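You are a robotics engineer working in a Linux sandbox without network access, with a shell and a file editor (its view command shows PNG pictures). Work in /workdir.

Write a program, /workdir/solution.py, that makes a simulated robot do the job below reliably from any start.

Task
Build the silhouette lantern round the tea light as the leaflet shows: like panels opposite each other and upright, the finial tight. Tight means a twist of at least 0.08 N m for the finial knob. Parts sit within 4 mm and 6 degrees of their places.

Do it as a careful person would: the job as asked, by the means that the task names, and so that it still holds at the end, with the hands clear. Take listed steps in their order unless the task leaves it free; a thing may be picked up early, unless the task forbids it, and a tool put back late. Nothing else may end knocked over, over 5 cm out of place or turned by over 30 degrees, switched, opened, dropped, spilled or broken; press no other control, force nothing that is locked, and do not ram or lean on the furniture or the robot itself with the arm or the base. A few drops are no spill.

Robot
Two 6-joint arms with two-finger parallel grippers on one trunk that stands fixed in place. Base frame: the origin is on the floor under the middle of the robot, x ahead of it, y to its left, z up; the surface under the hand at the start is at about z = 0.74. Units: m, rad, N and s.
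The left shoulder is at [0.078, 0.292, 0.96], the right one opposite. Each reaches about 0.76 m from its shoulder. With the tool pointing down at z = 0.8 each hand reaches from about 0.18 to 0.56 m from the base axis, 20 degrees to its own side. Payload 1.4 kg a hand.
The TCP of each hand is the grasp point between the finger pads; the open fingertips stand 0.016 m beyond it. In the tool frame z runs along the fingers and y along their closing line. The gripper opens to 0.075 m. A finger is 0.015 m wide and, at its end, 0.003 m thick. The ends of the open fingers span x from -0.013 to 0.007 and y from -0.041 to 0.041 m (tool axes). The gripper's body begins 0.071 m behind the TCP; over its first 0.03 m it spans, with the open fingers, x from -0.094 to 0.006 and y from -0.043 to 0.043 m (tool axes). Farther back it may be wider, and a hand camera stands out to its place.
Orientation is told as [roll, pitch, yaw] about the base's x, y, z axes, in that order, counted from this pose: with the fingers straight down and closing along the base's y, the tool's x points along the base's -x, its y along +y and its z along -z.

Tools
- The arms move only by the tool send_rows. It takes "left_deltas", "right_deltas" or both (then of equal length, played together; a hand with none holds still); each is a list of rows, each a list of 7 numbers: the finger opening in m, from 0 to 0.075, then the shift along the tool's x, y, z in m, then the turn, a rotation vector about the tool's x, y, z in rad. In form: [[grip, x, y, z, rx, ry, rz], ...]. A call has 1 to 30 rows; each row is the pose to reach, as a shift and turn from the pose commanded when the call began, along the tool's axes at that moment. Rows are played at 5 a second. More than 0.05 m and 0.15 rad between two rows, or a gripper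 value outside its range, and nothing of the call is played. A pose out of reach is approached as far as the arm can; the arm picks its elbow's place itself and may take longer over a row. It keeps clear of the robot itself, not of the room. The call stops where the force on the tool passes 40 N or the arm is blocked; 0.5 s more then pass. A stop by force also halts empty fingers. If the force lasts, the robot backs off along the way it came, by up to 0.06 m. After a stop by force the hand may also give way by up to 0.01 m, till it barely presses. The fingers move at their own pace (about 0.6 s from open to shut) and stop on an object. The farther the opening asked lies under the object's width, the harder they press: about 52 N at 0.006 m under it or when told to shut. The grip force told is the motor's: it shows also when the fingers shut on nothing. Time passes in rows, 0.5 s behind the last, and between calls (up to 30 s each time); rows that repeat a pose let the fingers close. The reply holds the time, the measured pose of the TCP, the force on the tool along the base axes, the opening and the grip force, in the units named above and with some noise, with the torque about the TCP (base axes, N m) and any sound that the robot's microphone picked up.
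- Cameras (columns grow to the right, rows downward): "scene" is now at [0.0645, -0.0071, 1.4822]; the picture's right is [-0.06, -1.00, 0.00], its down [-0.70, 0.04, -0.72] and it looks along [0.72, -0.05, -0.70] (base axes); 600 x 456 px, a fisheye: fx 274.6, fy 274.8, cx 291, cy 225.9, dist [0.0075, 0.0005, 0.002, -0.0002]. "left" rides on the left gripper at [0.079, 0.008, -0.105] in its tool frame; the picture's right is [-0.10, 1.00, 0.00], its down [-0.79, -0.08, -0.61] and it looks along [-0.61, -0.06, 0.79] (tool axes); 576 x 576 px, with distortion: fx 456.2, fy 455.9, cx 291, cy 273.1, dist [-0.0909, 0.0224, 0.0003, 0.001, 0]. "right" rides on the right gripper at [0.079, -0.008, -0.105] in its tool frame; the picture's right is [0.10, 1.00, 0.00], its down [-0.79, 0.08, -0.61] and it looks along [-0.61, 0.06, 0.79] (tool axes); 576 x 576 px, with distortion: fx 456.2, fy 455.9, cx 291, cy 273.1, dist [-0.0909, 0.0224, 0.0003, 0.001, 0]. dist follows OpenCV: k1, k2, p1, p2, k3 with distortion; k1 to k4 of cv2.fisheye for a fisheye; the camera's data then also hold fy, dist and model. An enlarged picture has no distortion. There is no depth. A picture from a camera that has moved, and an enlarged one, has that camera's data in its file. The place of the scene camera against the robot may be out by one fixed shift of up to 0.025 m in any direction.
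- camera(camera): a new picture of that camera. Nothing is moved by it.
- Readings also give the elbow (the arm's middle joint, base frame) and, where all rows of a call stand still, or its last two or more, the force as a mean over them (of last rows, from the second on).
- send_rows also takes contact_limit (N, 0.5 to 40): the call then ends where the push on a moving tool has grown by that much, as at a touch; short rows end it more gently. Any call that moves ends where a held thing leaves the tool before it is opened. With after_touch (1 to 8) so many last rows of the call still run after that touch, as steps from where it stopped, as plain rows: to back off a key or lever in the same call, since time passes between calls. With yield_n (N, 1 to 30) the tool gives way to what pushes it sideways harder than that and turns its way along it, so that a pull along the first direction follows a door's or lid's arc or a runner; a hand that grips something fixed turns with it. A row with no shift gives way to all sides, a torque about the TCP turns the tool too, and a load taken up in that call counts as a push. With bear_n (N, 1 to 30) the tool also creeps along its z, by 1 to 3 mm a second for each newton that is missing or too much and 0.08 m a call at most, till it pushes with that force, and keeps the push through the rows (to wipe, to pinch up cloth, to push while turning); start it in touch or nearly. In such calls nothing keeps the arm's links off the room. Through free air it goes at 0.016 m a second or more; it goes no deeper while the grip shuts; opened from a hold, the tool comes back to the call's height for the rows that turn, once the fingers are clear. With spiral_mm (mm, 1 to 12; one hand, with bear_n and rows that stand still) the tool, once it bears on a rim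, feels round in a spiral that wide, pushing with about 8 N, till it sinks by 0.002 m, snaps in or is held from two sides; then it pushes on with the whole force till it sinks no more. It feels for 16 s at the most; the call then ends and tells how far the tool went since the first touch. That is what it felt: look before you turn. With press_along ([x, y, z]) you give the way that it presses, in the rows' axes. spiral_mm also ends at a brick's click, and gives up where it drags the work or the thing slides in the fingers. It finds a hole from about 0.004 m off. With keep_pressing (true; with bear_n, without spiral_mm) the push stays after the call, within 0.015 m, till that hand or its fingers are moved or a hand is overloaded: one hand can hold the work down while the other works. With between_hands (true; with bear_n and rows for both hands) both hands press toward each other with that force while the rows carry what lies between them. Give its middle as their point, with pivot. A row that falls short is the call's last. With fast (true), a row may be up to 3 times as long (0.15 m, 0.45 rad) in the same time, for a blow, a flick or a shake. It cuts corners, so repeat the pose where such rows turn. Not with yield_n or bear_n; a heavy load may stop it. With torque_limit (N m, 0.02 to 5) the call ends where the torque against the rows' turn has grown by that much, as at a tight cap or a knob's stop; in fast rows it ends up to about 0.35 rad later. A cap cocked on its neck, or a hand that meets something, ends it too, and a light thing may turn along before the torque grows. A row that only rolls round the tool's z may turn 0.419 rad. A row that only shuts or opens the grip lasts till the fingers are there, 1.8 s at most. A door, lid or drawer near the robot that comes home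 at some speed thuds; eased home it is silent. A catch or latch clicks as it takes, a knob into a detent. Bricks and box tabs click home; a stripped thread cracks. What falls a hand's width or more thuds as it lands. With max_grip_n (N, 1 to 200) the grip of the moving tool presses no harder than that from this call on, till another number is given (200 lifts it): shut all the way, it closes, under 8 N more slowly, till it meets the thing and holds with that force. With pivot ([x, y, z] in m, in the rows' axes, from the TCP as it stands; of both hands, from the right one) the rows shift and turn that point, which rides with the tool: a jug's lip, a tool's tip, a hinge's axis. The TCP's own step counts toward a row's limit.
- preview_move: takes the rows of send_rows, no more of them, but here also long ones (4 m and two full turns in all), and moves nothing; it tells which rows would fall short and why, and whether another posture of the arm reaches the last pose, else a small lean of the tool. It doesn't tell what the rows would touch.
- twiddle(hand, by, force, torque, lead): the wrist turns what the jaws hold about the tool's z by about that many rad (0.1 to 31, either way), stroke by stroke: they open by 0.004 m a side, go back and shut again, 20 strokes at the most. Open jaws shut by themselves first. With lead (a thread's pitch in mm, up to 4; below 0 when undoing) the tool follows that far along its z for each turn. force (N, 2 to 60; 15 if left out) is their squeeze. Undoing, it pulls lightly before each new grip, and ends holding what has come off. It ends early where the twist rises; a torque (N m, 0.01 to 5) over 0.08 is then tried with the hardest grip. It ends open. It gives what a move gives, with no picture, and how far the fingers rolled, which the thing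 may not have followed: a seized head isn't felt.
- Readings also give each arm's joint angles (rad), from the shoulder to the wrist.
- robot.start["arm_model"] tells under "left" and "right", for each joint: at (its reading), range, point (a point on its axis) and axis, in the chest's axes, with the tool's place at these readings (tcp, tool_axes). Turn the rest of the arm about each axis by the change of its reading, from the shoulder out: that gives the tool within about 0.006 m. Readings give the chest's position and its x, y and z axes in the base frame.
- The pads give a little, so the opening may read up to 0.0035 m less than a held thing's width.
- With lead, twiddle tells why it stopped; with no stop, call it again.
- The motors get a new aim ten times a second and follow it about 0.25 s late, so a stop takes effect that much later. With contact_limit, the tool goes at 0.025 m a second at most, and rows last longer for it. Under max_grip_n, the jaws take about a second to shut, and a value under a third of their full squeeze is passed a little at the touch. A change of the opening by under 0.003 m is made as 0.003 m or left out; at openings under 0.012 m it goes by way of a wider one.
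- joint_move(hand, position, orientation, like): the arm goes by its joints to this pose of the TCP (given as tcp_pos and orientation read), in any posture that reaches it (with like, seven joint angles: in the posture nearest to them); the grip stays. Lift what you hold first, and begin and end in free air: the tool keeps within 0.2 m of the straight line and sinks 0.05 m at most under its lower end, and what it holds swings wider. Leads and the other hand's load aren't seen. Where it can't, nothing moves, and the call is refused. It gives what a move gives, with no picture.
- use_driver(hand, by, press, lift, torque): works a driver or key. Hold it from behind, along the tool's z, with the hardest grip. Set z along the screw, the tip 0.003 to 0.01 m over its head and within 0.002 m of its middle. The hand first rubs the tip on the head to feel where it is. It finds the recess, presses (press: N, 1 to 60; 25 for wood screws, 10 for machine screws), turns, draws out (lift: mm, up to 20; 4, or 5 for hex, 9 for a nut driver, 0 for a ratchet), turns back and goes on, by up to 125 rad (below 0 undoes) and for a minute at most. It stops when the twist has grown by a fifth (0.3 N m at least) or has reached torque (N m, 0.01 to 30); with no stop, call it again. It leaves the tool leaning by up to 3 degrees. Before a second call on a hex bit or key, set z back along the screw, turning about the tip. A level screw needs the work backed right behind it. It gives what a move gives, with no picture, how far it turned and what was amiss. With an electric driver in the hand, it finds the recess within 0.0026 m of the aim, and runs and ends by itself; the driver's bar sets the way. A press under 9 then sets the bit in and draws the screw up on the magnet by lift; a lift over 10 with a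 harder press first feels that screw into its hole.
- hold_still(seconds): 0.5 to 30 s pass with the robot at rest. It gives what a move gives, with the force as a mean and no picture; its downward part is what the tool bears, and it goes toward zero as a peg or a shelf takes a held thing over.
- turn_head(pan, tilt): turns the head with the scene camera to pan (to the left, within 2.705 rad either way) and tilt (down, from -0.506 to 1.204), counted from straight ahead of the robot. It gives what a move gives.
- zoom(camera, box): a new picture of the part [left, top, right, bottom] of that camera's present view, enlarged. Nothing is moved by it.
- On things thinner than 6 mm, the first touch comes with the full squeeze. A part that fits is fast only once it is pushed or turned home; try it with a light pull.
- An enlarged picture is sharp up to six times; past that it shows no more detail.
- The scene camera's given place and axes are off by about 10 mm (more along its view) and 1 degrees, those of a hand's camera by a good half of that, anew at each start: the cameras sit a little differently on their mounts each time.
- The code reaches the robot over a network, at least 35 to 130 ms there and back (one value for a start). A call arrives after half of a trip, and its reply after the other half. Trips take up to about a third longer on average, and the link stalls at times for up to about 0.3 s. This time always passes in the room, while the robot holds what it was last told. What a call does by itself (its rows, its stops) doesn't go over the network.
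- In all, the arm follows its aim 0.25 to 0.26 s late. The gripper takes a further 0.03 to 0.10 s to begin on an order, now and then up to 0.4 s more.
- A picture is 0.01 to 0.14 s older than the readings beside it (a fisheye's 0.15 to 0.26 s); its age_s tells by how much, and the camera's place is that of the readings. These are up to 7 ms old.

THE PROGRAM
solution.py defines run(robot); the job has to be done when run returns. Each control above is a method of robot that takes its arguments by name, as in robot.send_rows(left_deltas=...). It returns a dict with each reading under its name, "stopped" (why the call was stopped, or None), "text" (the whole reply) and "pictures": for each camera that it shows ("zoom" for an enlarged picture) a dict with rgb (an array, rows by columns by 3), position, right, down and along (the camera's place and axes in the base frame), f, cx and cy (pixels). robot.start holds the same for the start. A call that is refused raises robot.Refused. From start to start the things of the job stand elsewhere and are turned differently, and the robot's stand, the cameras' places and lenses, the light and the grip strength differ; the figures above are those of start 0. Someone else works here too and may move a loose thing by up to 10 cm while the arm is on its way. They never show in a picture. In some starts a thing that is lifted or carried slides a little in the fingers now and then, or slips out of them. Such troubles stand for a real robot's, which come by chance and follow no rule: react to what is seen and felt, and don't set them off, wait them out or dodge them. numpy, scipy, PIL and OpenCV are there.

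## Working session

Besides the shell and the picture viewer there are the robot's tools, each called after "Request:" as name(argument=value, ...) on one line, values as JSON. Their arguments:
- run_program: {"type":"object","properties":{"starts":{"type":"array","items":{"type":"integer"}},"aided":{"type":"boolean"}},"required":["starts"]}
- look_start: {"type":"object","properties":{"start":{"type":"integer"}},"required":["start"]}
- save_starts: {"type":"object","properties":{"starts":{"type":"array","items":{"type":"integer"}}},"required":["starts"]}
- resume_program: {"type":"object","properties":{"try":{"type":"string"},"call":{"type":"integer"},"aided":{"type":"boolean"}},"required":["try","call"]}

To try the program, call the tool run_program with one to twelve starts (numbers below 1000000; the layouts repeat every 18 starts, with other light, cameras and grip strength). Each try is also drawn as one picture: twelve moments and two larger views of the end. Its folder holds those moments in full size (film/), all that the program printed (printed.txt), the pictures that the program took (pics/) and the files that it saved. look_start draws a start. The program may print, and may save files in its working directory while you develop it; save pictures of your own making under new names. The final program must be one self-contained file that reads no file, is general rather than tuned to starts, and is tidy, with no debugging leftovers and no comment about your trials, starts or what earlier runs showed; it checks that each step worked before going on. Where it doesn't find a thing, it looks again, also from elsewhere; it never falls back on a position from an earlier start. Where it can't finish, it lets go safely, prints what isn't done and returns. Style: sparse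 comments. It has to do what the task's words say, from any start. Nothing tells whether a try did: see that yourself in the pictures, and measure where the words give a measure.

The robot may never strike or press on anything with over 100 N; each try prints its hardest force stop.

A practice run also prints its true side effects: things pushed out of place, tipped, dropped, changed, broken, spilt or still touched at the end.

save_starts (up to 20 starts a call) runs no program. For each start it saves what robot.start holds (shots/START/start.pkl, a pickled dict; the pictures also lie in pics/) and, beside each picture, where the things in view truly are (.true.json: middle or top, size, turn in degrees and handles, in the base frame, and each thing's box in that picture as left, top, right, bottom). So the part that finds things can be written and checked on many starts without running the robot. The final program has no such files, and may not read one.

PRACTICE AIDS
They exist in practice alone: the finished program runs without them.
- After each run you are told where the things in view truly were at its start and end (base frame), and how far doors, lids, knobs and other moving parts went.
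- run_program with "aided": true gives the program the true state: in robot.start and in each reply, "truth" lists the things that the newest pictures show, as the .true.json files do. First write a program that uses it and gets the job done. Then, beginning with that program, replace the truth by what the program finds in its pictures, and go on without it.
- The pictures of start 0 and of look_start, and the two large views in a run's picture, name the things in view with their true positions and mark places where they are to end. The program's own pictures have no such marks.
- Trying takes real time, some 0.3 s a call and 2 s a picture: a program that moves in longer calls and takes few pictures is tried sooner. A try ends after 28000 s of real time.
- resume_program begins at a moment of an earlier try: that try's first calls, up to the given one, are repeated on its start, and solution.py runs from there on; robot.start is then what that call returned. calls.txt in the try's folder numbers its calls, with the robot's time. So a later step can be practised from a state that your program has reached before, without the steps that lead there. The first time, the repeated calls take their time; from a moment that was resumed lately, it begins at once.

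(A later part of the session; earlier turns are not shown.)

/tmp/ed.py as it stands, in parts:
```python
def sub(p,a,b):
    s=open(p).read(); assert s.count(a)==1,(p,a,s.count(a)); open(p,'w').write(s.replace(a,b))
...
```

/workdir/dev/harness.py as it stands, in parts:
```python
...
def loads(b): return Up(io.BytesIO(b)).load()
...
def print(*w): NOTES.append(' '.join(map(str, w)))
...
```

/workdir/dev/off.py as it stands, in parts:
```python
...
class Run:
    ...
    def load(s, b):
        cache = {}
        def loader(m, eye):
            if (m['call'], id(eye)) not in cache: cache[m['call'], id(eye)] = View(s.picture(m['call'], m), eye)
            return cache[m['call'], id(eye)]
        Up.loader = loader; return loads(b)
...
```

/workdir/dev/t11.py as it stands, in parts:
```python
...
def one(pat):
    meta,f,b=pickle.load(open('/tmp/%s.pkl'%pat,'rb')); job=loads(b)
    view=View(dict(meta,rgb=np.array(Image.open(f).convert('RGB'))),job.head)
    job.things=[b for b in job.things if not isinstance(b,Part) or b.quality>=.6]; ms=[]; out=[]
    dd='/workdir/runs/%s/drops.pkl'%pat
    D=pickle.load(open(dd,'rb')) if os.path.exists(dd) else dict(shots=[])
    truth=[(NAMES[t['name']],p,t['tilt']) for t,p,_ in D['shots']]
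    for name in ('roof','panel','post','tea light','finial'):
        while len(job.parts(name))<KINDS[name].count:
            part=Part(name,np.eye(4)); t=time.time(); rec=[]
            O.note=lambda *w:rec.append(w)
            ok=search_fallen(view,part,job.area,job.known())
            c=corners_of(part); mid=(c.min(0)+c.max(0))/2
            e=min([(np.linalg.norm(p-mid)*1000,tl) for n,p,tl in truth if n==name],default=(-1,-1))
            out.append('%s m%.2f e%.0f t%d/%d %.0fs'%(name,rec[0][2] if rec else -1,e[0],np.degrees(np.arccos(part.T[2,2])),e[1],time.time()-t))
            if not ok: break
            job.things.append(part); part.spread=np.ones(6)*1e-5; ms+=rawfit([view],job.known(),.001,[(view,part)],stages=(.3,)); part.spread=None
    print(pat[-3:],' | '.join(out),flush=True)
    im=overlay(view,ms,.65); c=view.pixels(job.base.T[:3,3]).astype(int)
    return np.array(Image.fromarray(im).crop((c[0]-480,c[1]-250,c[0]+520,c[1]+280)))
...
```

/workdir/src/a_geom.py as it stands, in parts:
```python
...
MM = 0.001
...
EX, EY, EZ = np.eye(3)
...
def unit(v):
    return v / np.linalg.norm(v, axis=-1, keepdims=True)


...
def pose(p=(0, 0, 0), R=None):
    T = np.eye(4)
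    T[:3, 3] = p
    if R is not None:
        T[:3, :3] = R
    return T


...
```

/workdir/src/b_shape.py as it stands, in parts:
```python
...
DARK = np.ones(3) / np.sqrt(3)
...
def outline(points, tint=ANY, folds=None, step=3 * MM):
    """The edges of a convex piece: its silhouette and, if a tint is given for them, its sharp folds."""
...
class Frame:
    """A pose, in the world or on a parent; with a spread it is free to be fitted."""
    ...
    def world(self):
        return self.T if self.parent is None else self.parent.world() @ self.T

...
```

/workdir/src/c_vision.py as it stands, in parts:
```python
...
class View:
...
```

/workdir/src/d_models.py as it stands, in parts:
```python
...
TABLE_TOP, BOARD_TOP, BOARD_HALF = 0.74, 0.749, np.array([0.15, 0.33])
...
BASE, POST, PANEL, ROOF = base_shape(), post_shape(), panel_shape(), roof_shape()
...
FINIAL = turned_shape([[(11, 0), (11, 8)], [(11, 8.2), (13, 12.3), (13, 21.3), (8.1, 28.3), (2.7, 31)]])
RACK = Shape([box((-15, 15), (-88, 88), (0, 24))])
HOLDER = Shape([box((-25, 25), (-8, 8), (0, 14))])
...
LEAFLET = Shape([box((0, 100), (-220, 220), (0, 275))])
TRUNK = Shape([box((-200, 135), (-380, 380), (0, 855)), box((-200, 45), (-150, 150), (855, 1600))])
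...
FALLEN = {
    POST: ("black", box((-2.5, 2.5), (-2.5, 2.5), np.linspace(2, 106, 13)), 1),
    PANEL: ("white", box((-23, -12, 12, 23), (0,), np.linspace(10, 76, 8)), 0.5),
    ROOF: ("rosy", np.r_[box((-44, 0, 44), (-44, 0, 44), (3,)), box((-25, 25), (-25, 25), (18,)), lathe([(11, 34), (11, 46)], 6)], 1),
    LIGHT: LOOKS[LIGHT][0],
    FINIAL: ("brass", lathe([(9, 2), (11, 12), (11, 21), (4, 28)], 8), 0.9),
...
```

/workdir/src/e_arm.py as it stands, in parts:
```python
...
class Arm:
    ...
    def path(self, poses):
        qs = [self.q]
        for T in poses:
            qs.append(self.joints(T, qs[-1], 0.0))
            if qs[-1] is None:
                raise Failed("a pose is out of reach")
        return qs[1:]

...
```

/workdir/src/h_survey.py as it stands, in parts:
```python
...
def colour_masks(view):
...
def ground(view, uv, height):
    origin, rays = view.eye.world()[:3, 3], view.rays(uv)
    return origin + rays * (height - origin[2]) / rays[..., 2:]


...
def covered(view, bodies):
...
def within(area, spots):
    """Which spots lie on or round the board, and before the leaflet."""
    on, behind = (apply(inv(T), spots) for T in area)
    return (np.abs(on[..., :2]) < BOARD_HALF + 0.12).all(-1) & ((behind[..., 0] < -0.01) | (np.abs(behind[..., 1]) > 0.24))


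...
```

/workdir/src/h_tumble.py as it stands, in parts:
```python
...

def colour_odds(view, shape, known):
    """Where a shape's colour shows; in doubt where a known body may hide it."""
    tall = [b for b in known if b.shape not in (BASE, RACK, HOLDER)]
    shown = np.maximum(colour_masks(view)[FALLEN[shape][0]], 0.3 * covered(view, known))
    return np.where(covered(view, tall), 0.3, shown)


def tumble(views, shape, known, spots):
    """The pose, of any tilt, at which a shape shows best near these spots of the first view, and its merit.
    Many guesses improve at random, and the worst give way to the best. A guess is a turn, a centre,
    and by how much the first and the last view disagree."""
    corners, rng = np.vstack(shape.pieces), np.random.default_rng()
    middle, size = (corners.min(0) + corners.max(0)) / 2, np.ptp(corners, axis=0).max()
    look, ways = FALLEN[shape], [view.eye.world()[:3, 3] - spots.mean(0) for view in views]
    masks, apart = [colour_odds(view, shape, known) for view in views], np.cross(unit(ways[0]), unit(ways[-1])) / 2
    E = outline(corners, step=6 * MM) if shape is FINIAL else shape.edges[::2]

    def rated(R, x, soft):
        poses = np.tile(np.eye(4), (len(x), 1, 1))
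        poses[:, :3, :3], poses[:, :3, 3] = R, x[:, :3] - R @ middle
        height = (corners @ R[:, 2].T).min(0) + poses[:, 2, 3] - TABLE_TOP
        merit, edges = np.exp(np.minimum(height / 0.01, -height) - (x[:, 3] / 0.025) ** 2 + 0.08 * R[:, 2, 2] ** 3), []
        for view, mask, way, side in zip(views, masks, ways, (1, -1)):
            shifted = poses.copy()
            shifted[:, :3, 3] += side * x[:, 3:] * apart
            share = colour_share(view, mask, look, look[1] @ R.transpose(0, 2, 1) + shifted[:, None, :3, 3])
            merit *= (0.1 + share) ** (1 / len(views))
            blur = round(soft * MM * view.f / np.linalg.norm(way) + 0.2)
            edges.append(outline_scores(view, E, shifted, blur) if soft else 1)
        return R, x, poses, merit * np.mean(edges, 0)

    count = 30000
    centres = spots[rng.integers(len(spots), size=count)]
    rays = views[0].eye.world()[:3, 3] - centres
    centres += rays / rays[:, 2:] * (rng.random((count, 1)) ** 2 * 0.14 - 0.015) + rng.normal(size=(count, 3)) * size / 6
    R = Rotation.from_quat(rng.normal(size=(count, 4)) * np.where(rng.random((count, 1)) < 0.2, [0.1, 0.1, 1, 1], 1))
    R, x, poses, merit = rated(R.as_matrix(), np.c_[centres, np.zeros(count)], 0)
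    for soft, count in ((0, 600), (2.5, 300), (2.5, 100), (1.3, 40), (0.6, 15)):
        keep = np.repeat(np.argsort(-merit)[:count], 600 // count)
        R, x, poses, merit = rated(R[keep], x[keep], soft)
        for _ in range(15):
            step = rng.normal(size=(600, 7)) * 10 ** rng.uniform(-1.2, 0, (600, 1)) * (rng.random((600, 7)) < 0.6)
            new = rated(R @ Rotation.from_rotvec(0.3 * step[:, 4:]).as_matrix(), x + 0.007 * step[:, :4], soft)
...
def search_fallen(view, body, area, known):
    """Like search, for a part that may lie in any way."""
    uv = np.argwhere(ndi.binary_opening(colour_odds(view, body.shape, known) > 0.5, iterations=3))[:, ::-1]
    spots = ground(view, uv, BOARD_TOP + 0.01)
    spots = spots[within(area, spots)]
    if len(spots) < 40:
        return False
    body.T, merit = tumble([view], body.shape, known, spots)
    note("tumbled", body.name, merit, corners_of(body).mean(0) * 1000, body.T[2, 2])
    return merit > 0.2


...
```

View /tmp/d1.png

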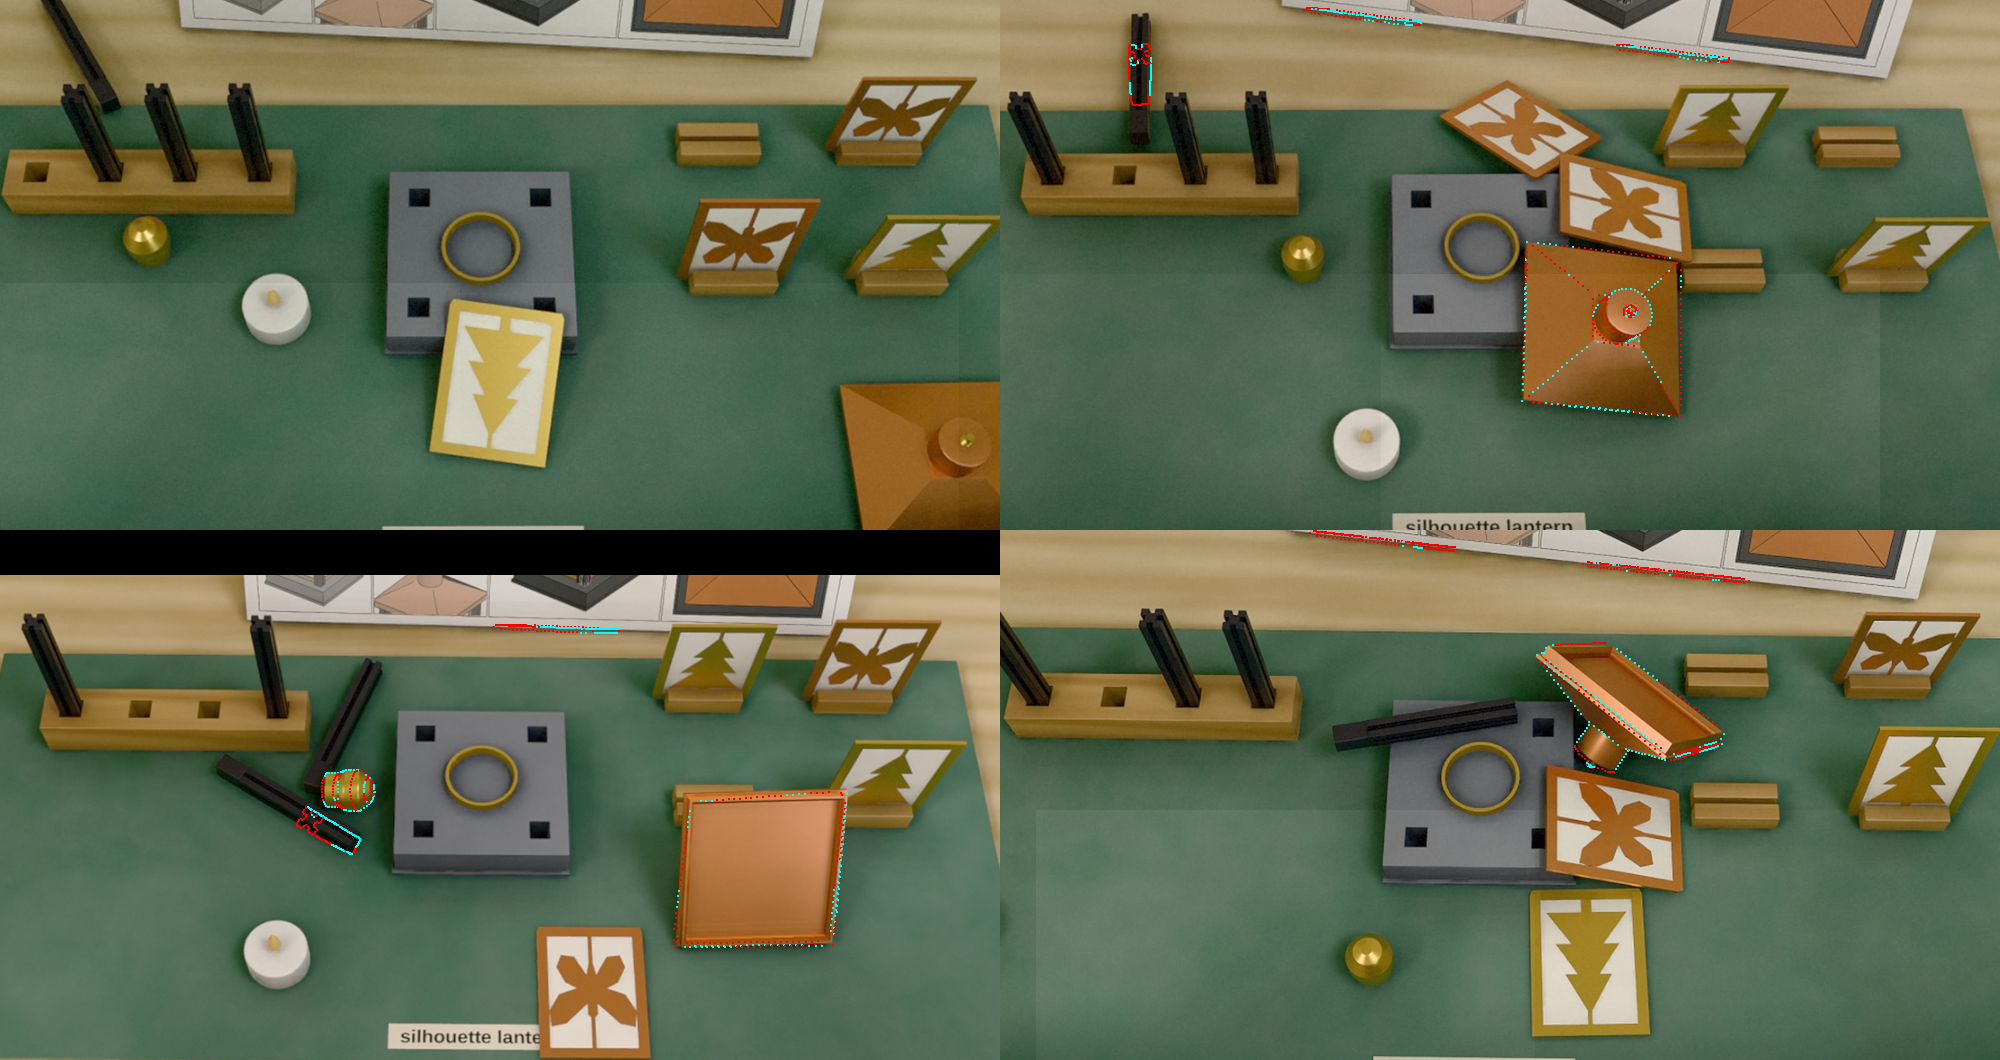

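```bash
cd /workdir && cat dev/ed.py && python3 - <<'EOF'
import sys; sys.path.insert(0,'/workdir')
from dev.ed import *
p='src/h_tumble.py'
sub(p,"middle, size = (corners.min(0) + corners.max(0)) / 2, np.ptp(corners, axis=0).max()","middle, size = (corners.min(0) + corners.max(0)) / 2, np.ptp(corners, axis=0)")
sub(p,"            merit *= (0.1 + share) ** (1 / len(views))\n","            facing = np.minimum(np.abs(unit(way) @ R) @ (size.min() / size) / 0.75, 1)\n            merit *= ((0.1 + share) * facing) ** (1 / len(views))\n")
sub(p,"* size / 6","* size.max() / 6")
EOF
OMP_NUM_THREADS=1 PYTHONPATH=/workdir timeout 550 python3 dev/t11.py
```

```text
def sub(p,a,b):
    s=open(p).read(); assert s.count(a)==1,(p,a,s.count(a)); open(p,'w').write(s.replace(a,b))
def cut(p,a,b,new):
    s=open(p).read(); i=s.index(a); j=s.index(b,i) if b else len(s); open(p,'w').write(s[:i]+new+s[j:])
101 panel m0.60 e130 t57/4 3s | finial m0.46 e10 t25/124 1s
102 panel m0.57 e125 t114/7 3s | post m0.59 e295 t28/49 2s | post m0.52 e54 t43/90 2s
100 roof m0.72 e-1 t15/-1 5s | panel m0.76 e-1 t87/-1 2s | panel m0.61 e-1 t101/-1 2s | post m0.59 e-1 t90/-1 2s | post m0.52 e-1 t53/-1 2s | post m0.58 e-1 t110/-1 2s
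104 panel m0.88 e0 t68/111 2s | post m0.53 e681 t121/0 2s
103 panel m0.77 e-1 t89/-1 2s | panel m0.56 e-1 t79/-1 2s | post m0.66 e-1 t38/-1 2s | post m0.68 e-1 t39/-1 2s | finial m0.54 e-1 t23/-1 1s
105 roof m0.67 e5 t14/15 5s | panel m0.61 e160 t73/104 2s | panel m0.60 e118 t66/77 2s | post m0.46 e332 t111/0 2s
106 roof m0.57 e-1 t133/-1 4s | panel m0.81 e-1 t89/-1 2s | post m0.59 e-1 t109/-1 2s | post m0.50 e-1 t125/-1 2s | finial m0.60 e-1 t57/-1 1s
107 roof m0.65 e21 t132/132 5s | panel m0.85 e3 t87/90 3s | panel m0.60 e217 t118/67 3s | post m0.54 e336 t125/0 2s
```

View /tmp/d1.png

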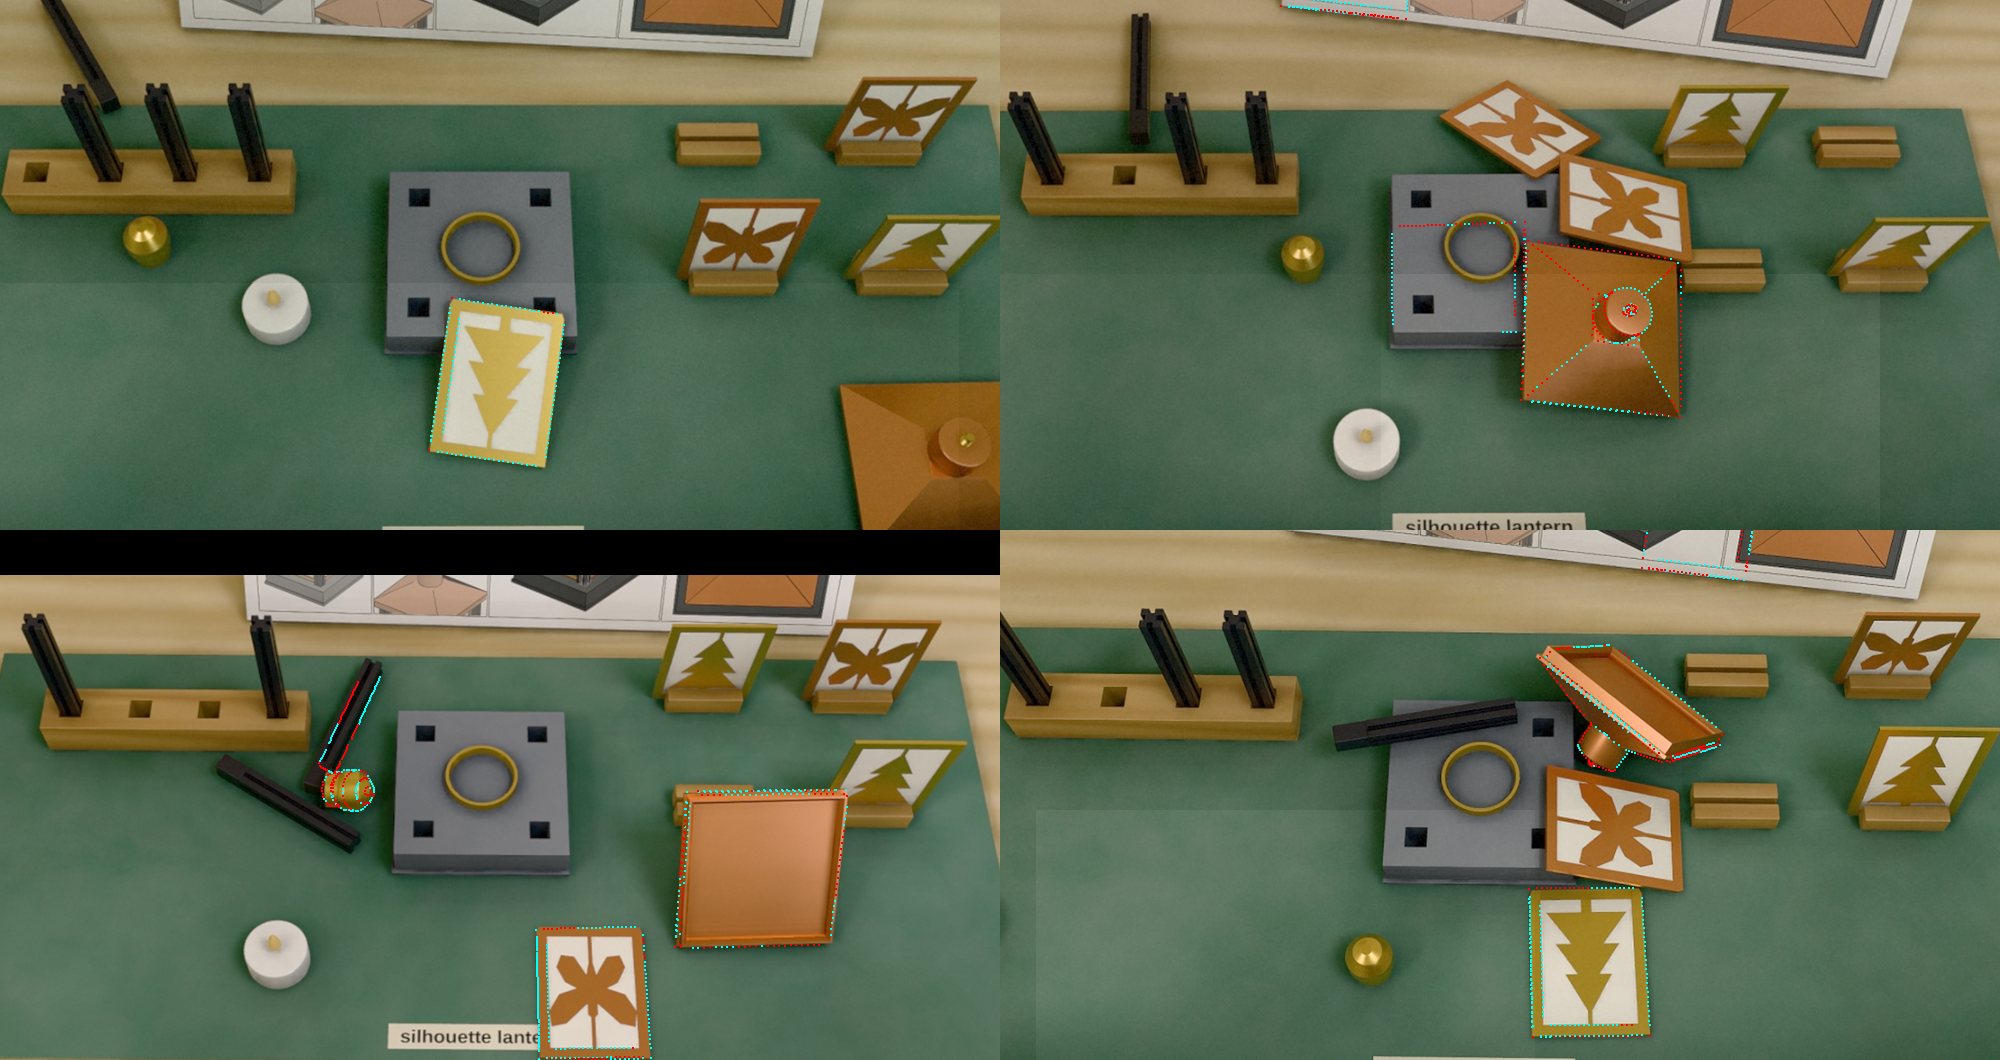

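View /tmp/d0.png

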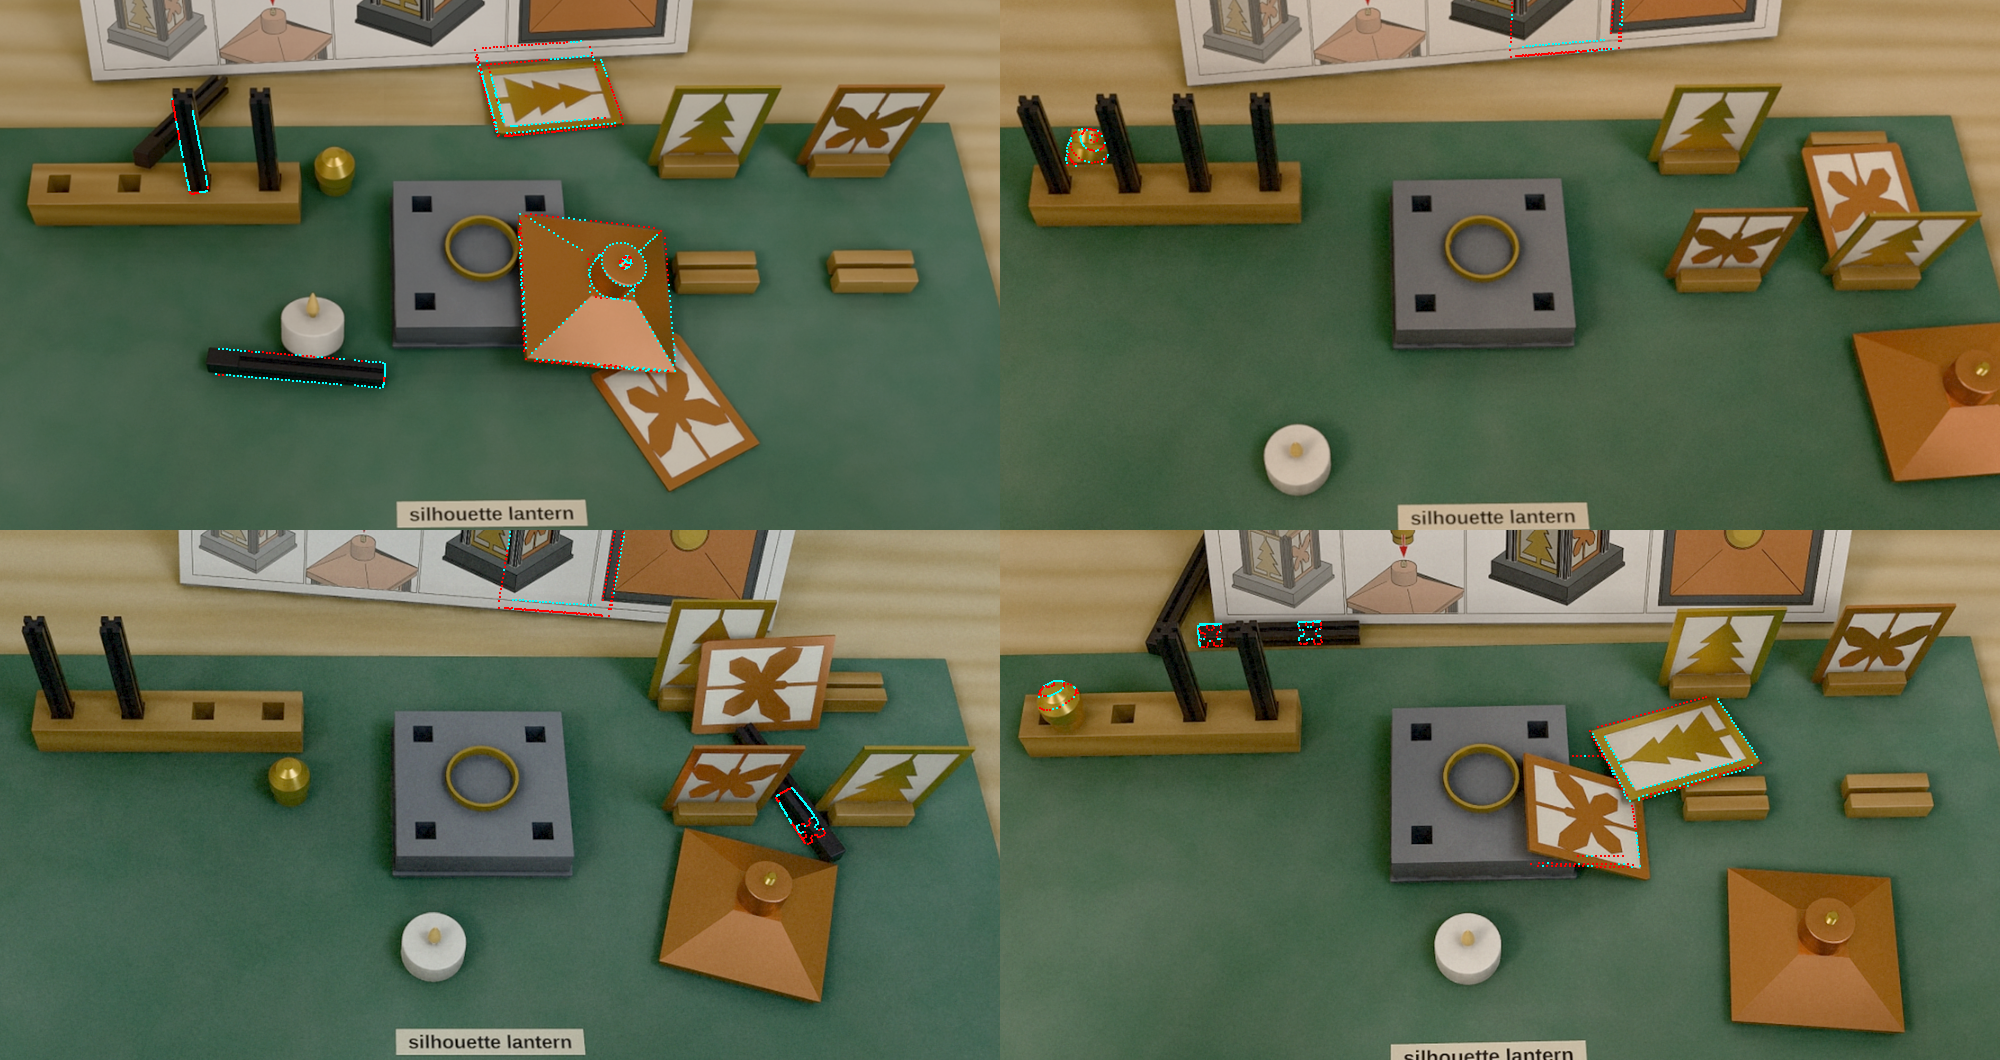

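```bash
cd /workdir && python3 - <<'EOF'
import sys; sys.path.insert(0,'/workdir')
from dev.ed import *
p='src/h_tumble.py'
sub(p,"facing = np.minimum(np.abs(unit(way) @ R) @ (size.min() / size) / 0.75, 1)","facing = np.minimum(np.linalg.norm(unit(way) @ R * size.min() / size, axis=1) + 0.15, 1)")
sub(p,"E = outline(corners, step=6 * MM) if shape is FINIAL else shape.edges[::2]","E = outline(corners, DARK * shape.black, step=5 * MM) if shape in (FINIAL, POST) else shape.edges[::2]")
cut(p,"def colour_odds","def tumble",'''def colour_odds(view, shape, known):
    """Where a shape's colour shows; in doubt where a known body may hide it."""
    tall = [b for b in known if b.shape not in (BASE, RACK, HOLDER)]
    shown = np.maximum(colour_masks(view)[FALLEN[shape][0]], 0.3 * covered(view, known))
    return np.where(ndi.binary_dilation(covered(view, tall), iterations=3), 0.2, shown)


''')
sub(p,"""    uv = np.argwhere(ndi.binary_opening(colour_odds""","""    known = known + [Frame(area[1] @ pose(-8 * MM * EX), shape=LEAFLET)]
    uv = np.argwhere(ndi.binary_opening(colour_odds""")
EOF
OMP_NUM_THREADS=1 PYTHONPATH=/workdir timeout 550 python3 dev/t11.py; python3 -c "
from PIL import Image; import numpy as np
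Image.fromarray(np.vstack([np.array(Image.open('/tmp/d%d.png'%k)) for k in (0,1)])).resize((1500,1590)).save('/tmp/d.png')"
```

```text
101 panel m0.54 e8 t62/90 3s | finial m0.51 e4 t47/124 1s
102 panel m0.66 e22 t91/90 3s | post m0.44 e291 t94/49 2s | post m0.44 e461 t96/90 2s
100 roof m0.70 e-1 t15/-1 6s | panel m0.76 e-1 t88/-1 3s | panel m0.74 e-1 t92/-1 2s | post m0.61 e-1 t92/-1 2s | post m0.43 e-1 t83/-1 2s | post m0.44 e-1 t61/-1 2s
104 panel m0.89 e5 t72/111 3s | post m0.46 e701 t83/0 2s
103 panel m0.66 e-1 t90/-1 3s | panel m0.63 e-1 t61/-1 3s | post m0.48 e-1 t55/-1 2s | post m0.45 e-1 t69/-1 2s | finial m0.55 e-1 t24/-1 1s
106 roof m0.56 e-1 t148/-1 5s | panel m0.81 e-1 t90/-1 2s | post m0.42 e-1 t61/-1 2s | post m0.61 e-1 t43/-1 2s | finial m0.68 e-1 t102/-1 1s
105 roof m0.67 e8 t15/15 5s | panel m0.58 e115 t105/77 2s | panel m0.70 e21 t97/77 3s | post m0.44 e336 t62/0 2s
107 roof m0.32 e22 t18/132 5s | panel m0.85 e4 t90/90 3s | panel m0.62 e46 t63/67 2s | post m0.47 e334 t53/0 1s
```

View /tmp/d.png

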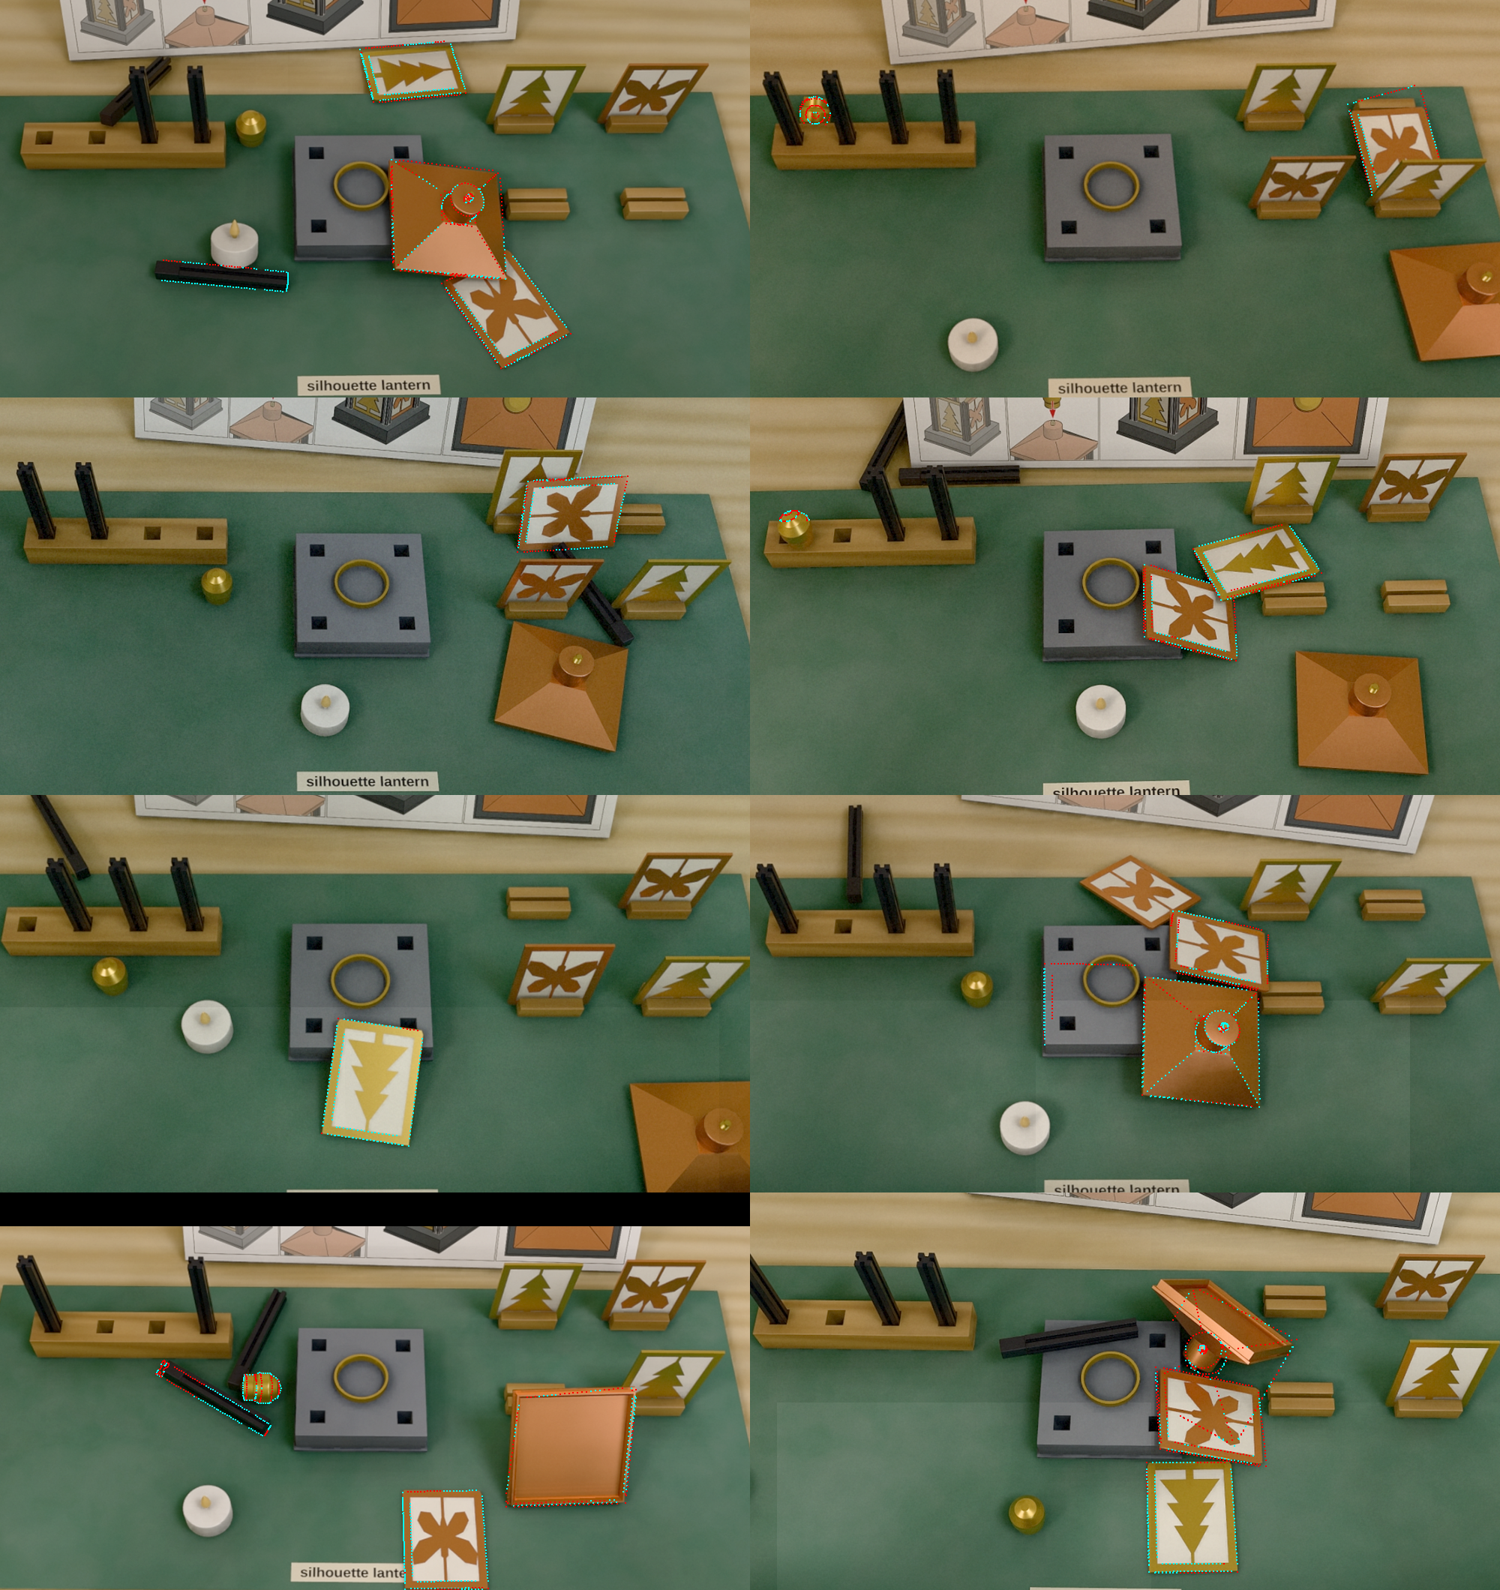

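```bash
cd /workdir && cat > /tmp/t12.py <<'EOF'
from dev.off import *
ims=[]
for pat in ('028_start104','028_start107'):
    meta,f,b=pickle.load(open('/tmp/%s.pkl'%pat,'rb')); job=loads(b)
    view=View(dict(meta,rgb=np.array(Image.open(f).convert('RGB'))),job.head)
    job.things=[b for b in job.things if not isinstance(b,Part) or b.quality>=.6]
    known=job.known()+[Frame(job.area[1] @ pose(-8 * MM * EX), shape=LEAFLET)]
    uv = np.argwhere(ndi.binary_opening(colour_odds(view, POST, known) > 0.5, iterations=3))[:, ::-1]
    ok=within(job.area,ground(view, uv, BOARD_TOP + 0.01))
    im=view.rgb.copy(); im[uv[ok,1],uv[ok,0]]=[255,0,255]; ims.append(im); print(im.shape)
h=min(i.shape[1] for i in ims)
Image.fromarray(np.vstack([i[:,:h] for i in ims])).reduce(2).save('/tmp/a.png')
EOF
PYTHONPATH=/workdir python3 /tmp/t12.py
```

```text
(793, 1996, 3)
(789, 1997, 3)
```

View /tmp/a.png

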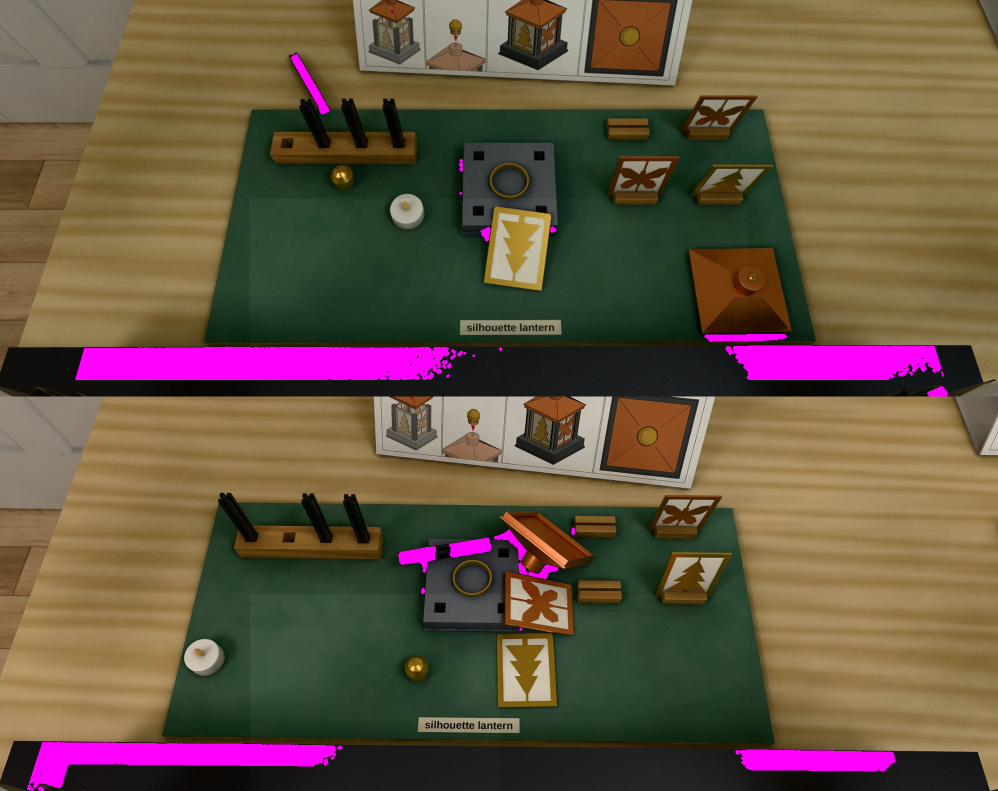

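```bash
cd /workdir && cat >> /tmp/t12.py <<'EOF'
for pat in ['028_start%d'%k for k in range(100,108)]:
    meta,f,b=pickle.load(open('/tmp/%s.pkl'%pat,'rb')); job=loads(b)
    view=View(dict(meta,rgb=np.array(Image.open(f).convert('RGB'))),job.head)
    col=view.rgb[:,150:1850].astype(int).sum(2); dark=np.median(col,1)<120; row=np.flatnonzero(dark)
    row=row[row>500][0]; print(pat,ground(view,[[1000,row]],.855)*1000,ground(view,[[1000,row]],.76)*1000,job.trunk.T[:3,3]*1000,job.area[0][:3,3]*1000,view.eye.world()[:3,3]*1000)
EOF
PYTHONPATH=/workdir python3 /tmp/t12.py
```

```text
(793, 1996, 3)
(789, 1997, 3)
028_start100 [[159.38  -7.17 855.  ]] [[179.99  -8.39 760.  ]] [0. 0. 0.] [439.39 -70.96 749.  ] [  35.2    0.2 1427.2]
028_start101 [[183.3  -1.  855. ]] [[207.3   -1.18 760.  ]] [0. 0. 0.] [414.29 -71.25 749.  ] [  35.2     0.1  1441.15]
028_start102 [[161.06 -11.24 855.  ]] [[181.8  -13.08 760.  ]] [0. 0. 0.] [441.08 -77.85 749.  ] [  35.4    -0.1  1430.42]
028_start103 [[162.32   2.9  855.  ]] [[183.35   3.4  760.  ]] [0. 0. 0.] [392.8  -13.05 749.  ] [  35.5    -0.1  1427.98]
028_start104 [[187.47  -5.91 855.  ]] [[212.94  -6.96 760.  ]] [0. 0. 0.] [345.56 -18.83 749.  ] [  35.4     0.3  1422.24]
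028_start105 [[199.32  -1.63 855.  ]] [[225.32  -1.89 760.  ]] [0. 0. 0.] [357.24 -62.09 749.  ] [  35.2    -0.   1454.66]
028_start106 [[176.47  -3.39 855.  ]] [[199.46  -3.93 760.  ]] [0. 0. 0.] [456.84 -20.74 749.  ] [  35.6    -0.1  1436.89]
028_start107 [[173.67  -2.87 855.  ]] [[196.66  -3.35 760.  ]] [0. 0. 0.] [335.1   30.18 749.  ] [  35.5    -0.   1426.01]
```

```bash
cd /workdir && python3 - <<'EOF'
import sys; sys.path.insert(0,'/workdir')
from dev.ed import *
p='src/h_tumble.py'
sub(p,"shape=LEAFLET)]\n    uv","shape=LEAFLET), Frame(pose(0.07 * EX), shape=TRUNK)]\n    uv")
EOF
OMP_NUM_THREADS=1 PYTHONPATH=/workdir timeout 550 python3 dev/t11.py; python3 -c "
from PIL import Image; import numpy as np
Image.fromarray(np.vstack([np.array(Image.open('/tmp/d%d.png'%k)) for k in (0,1)])).resize((1500,1590)).save('/tmp/d.png')"
```

```text
101 panel m0.58 e4 t88/90 2s | finial m0.52 e10 t48/124 1s
102 panel m0.67 e7 t119/90 2s | post m0.36 e359 t63/90 1s | post m0.35 e56 t33/90 1s
100 roof m0.72 e-1 t15/-1 4s | panel m0.73 e-1 t89/-1 2s | panel m0.75 e-1 t93/-1 2s | post m0.62 e-1 t91/-1 1s | post m0.46 e-1 t106/-1 1s | post m0.40 e-1 t122/-1 1s
103 panel m0.71 e-1 t91/-1 2s | panel m0.55 e-1 t84/-1 2s | post m0.33 e-1 t57/-1 1s | post m0.43 e-1 t37/-1 2s | finial m0.55 e-1 t28/-1 1s
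104 panel m0.89 e6 t71/111 2s | post m0.76 e8 t77/95 2s
105 roof m0.67 e5 t14/15 5s | panel m0.59 e119 t115/77 3s | panel m0.60 e21 t104/77 3s | post m0.65 e22 t113/97 2s
106 roof m0.52 e-1 t122/-1 5s | panel m0.82 e-1 t90/-1 3s | post m0.64 e-1 t89/-1 2s | post m0.58 e-1 t31/-1 2s | finial m0.66 e-1 t81/-1 1s
107 roof m0.33 e18 t26/132 6s | panel m0.84 e7 t91/90 3s | panel m0.52 e99 t88/67 3s | post m0.61 e31 t38/90 2s
```

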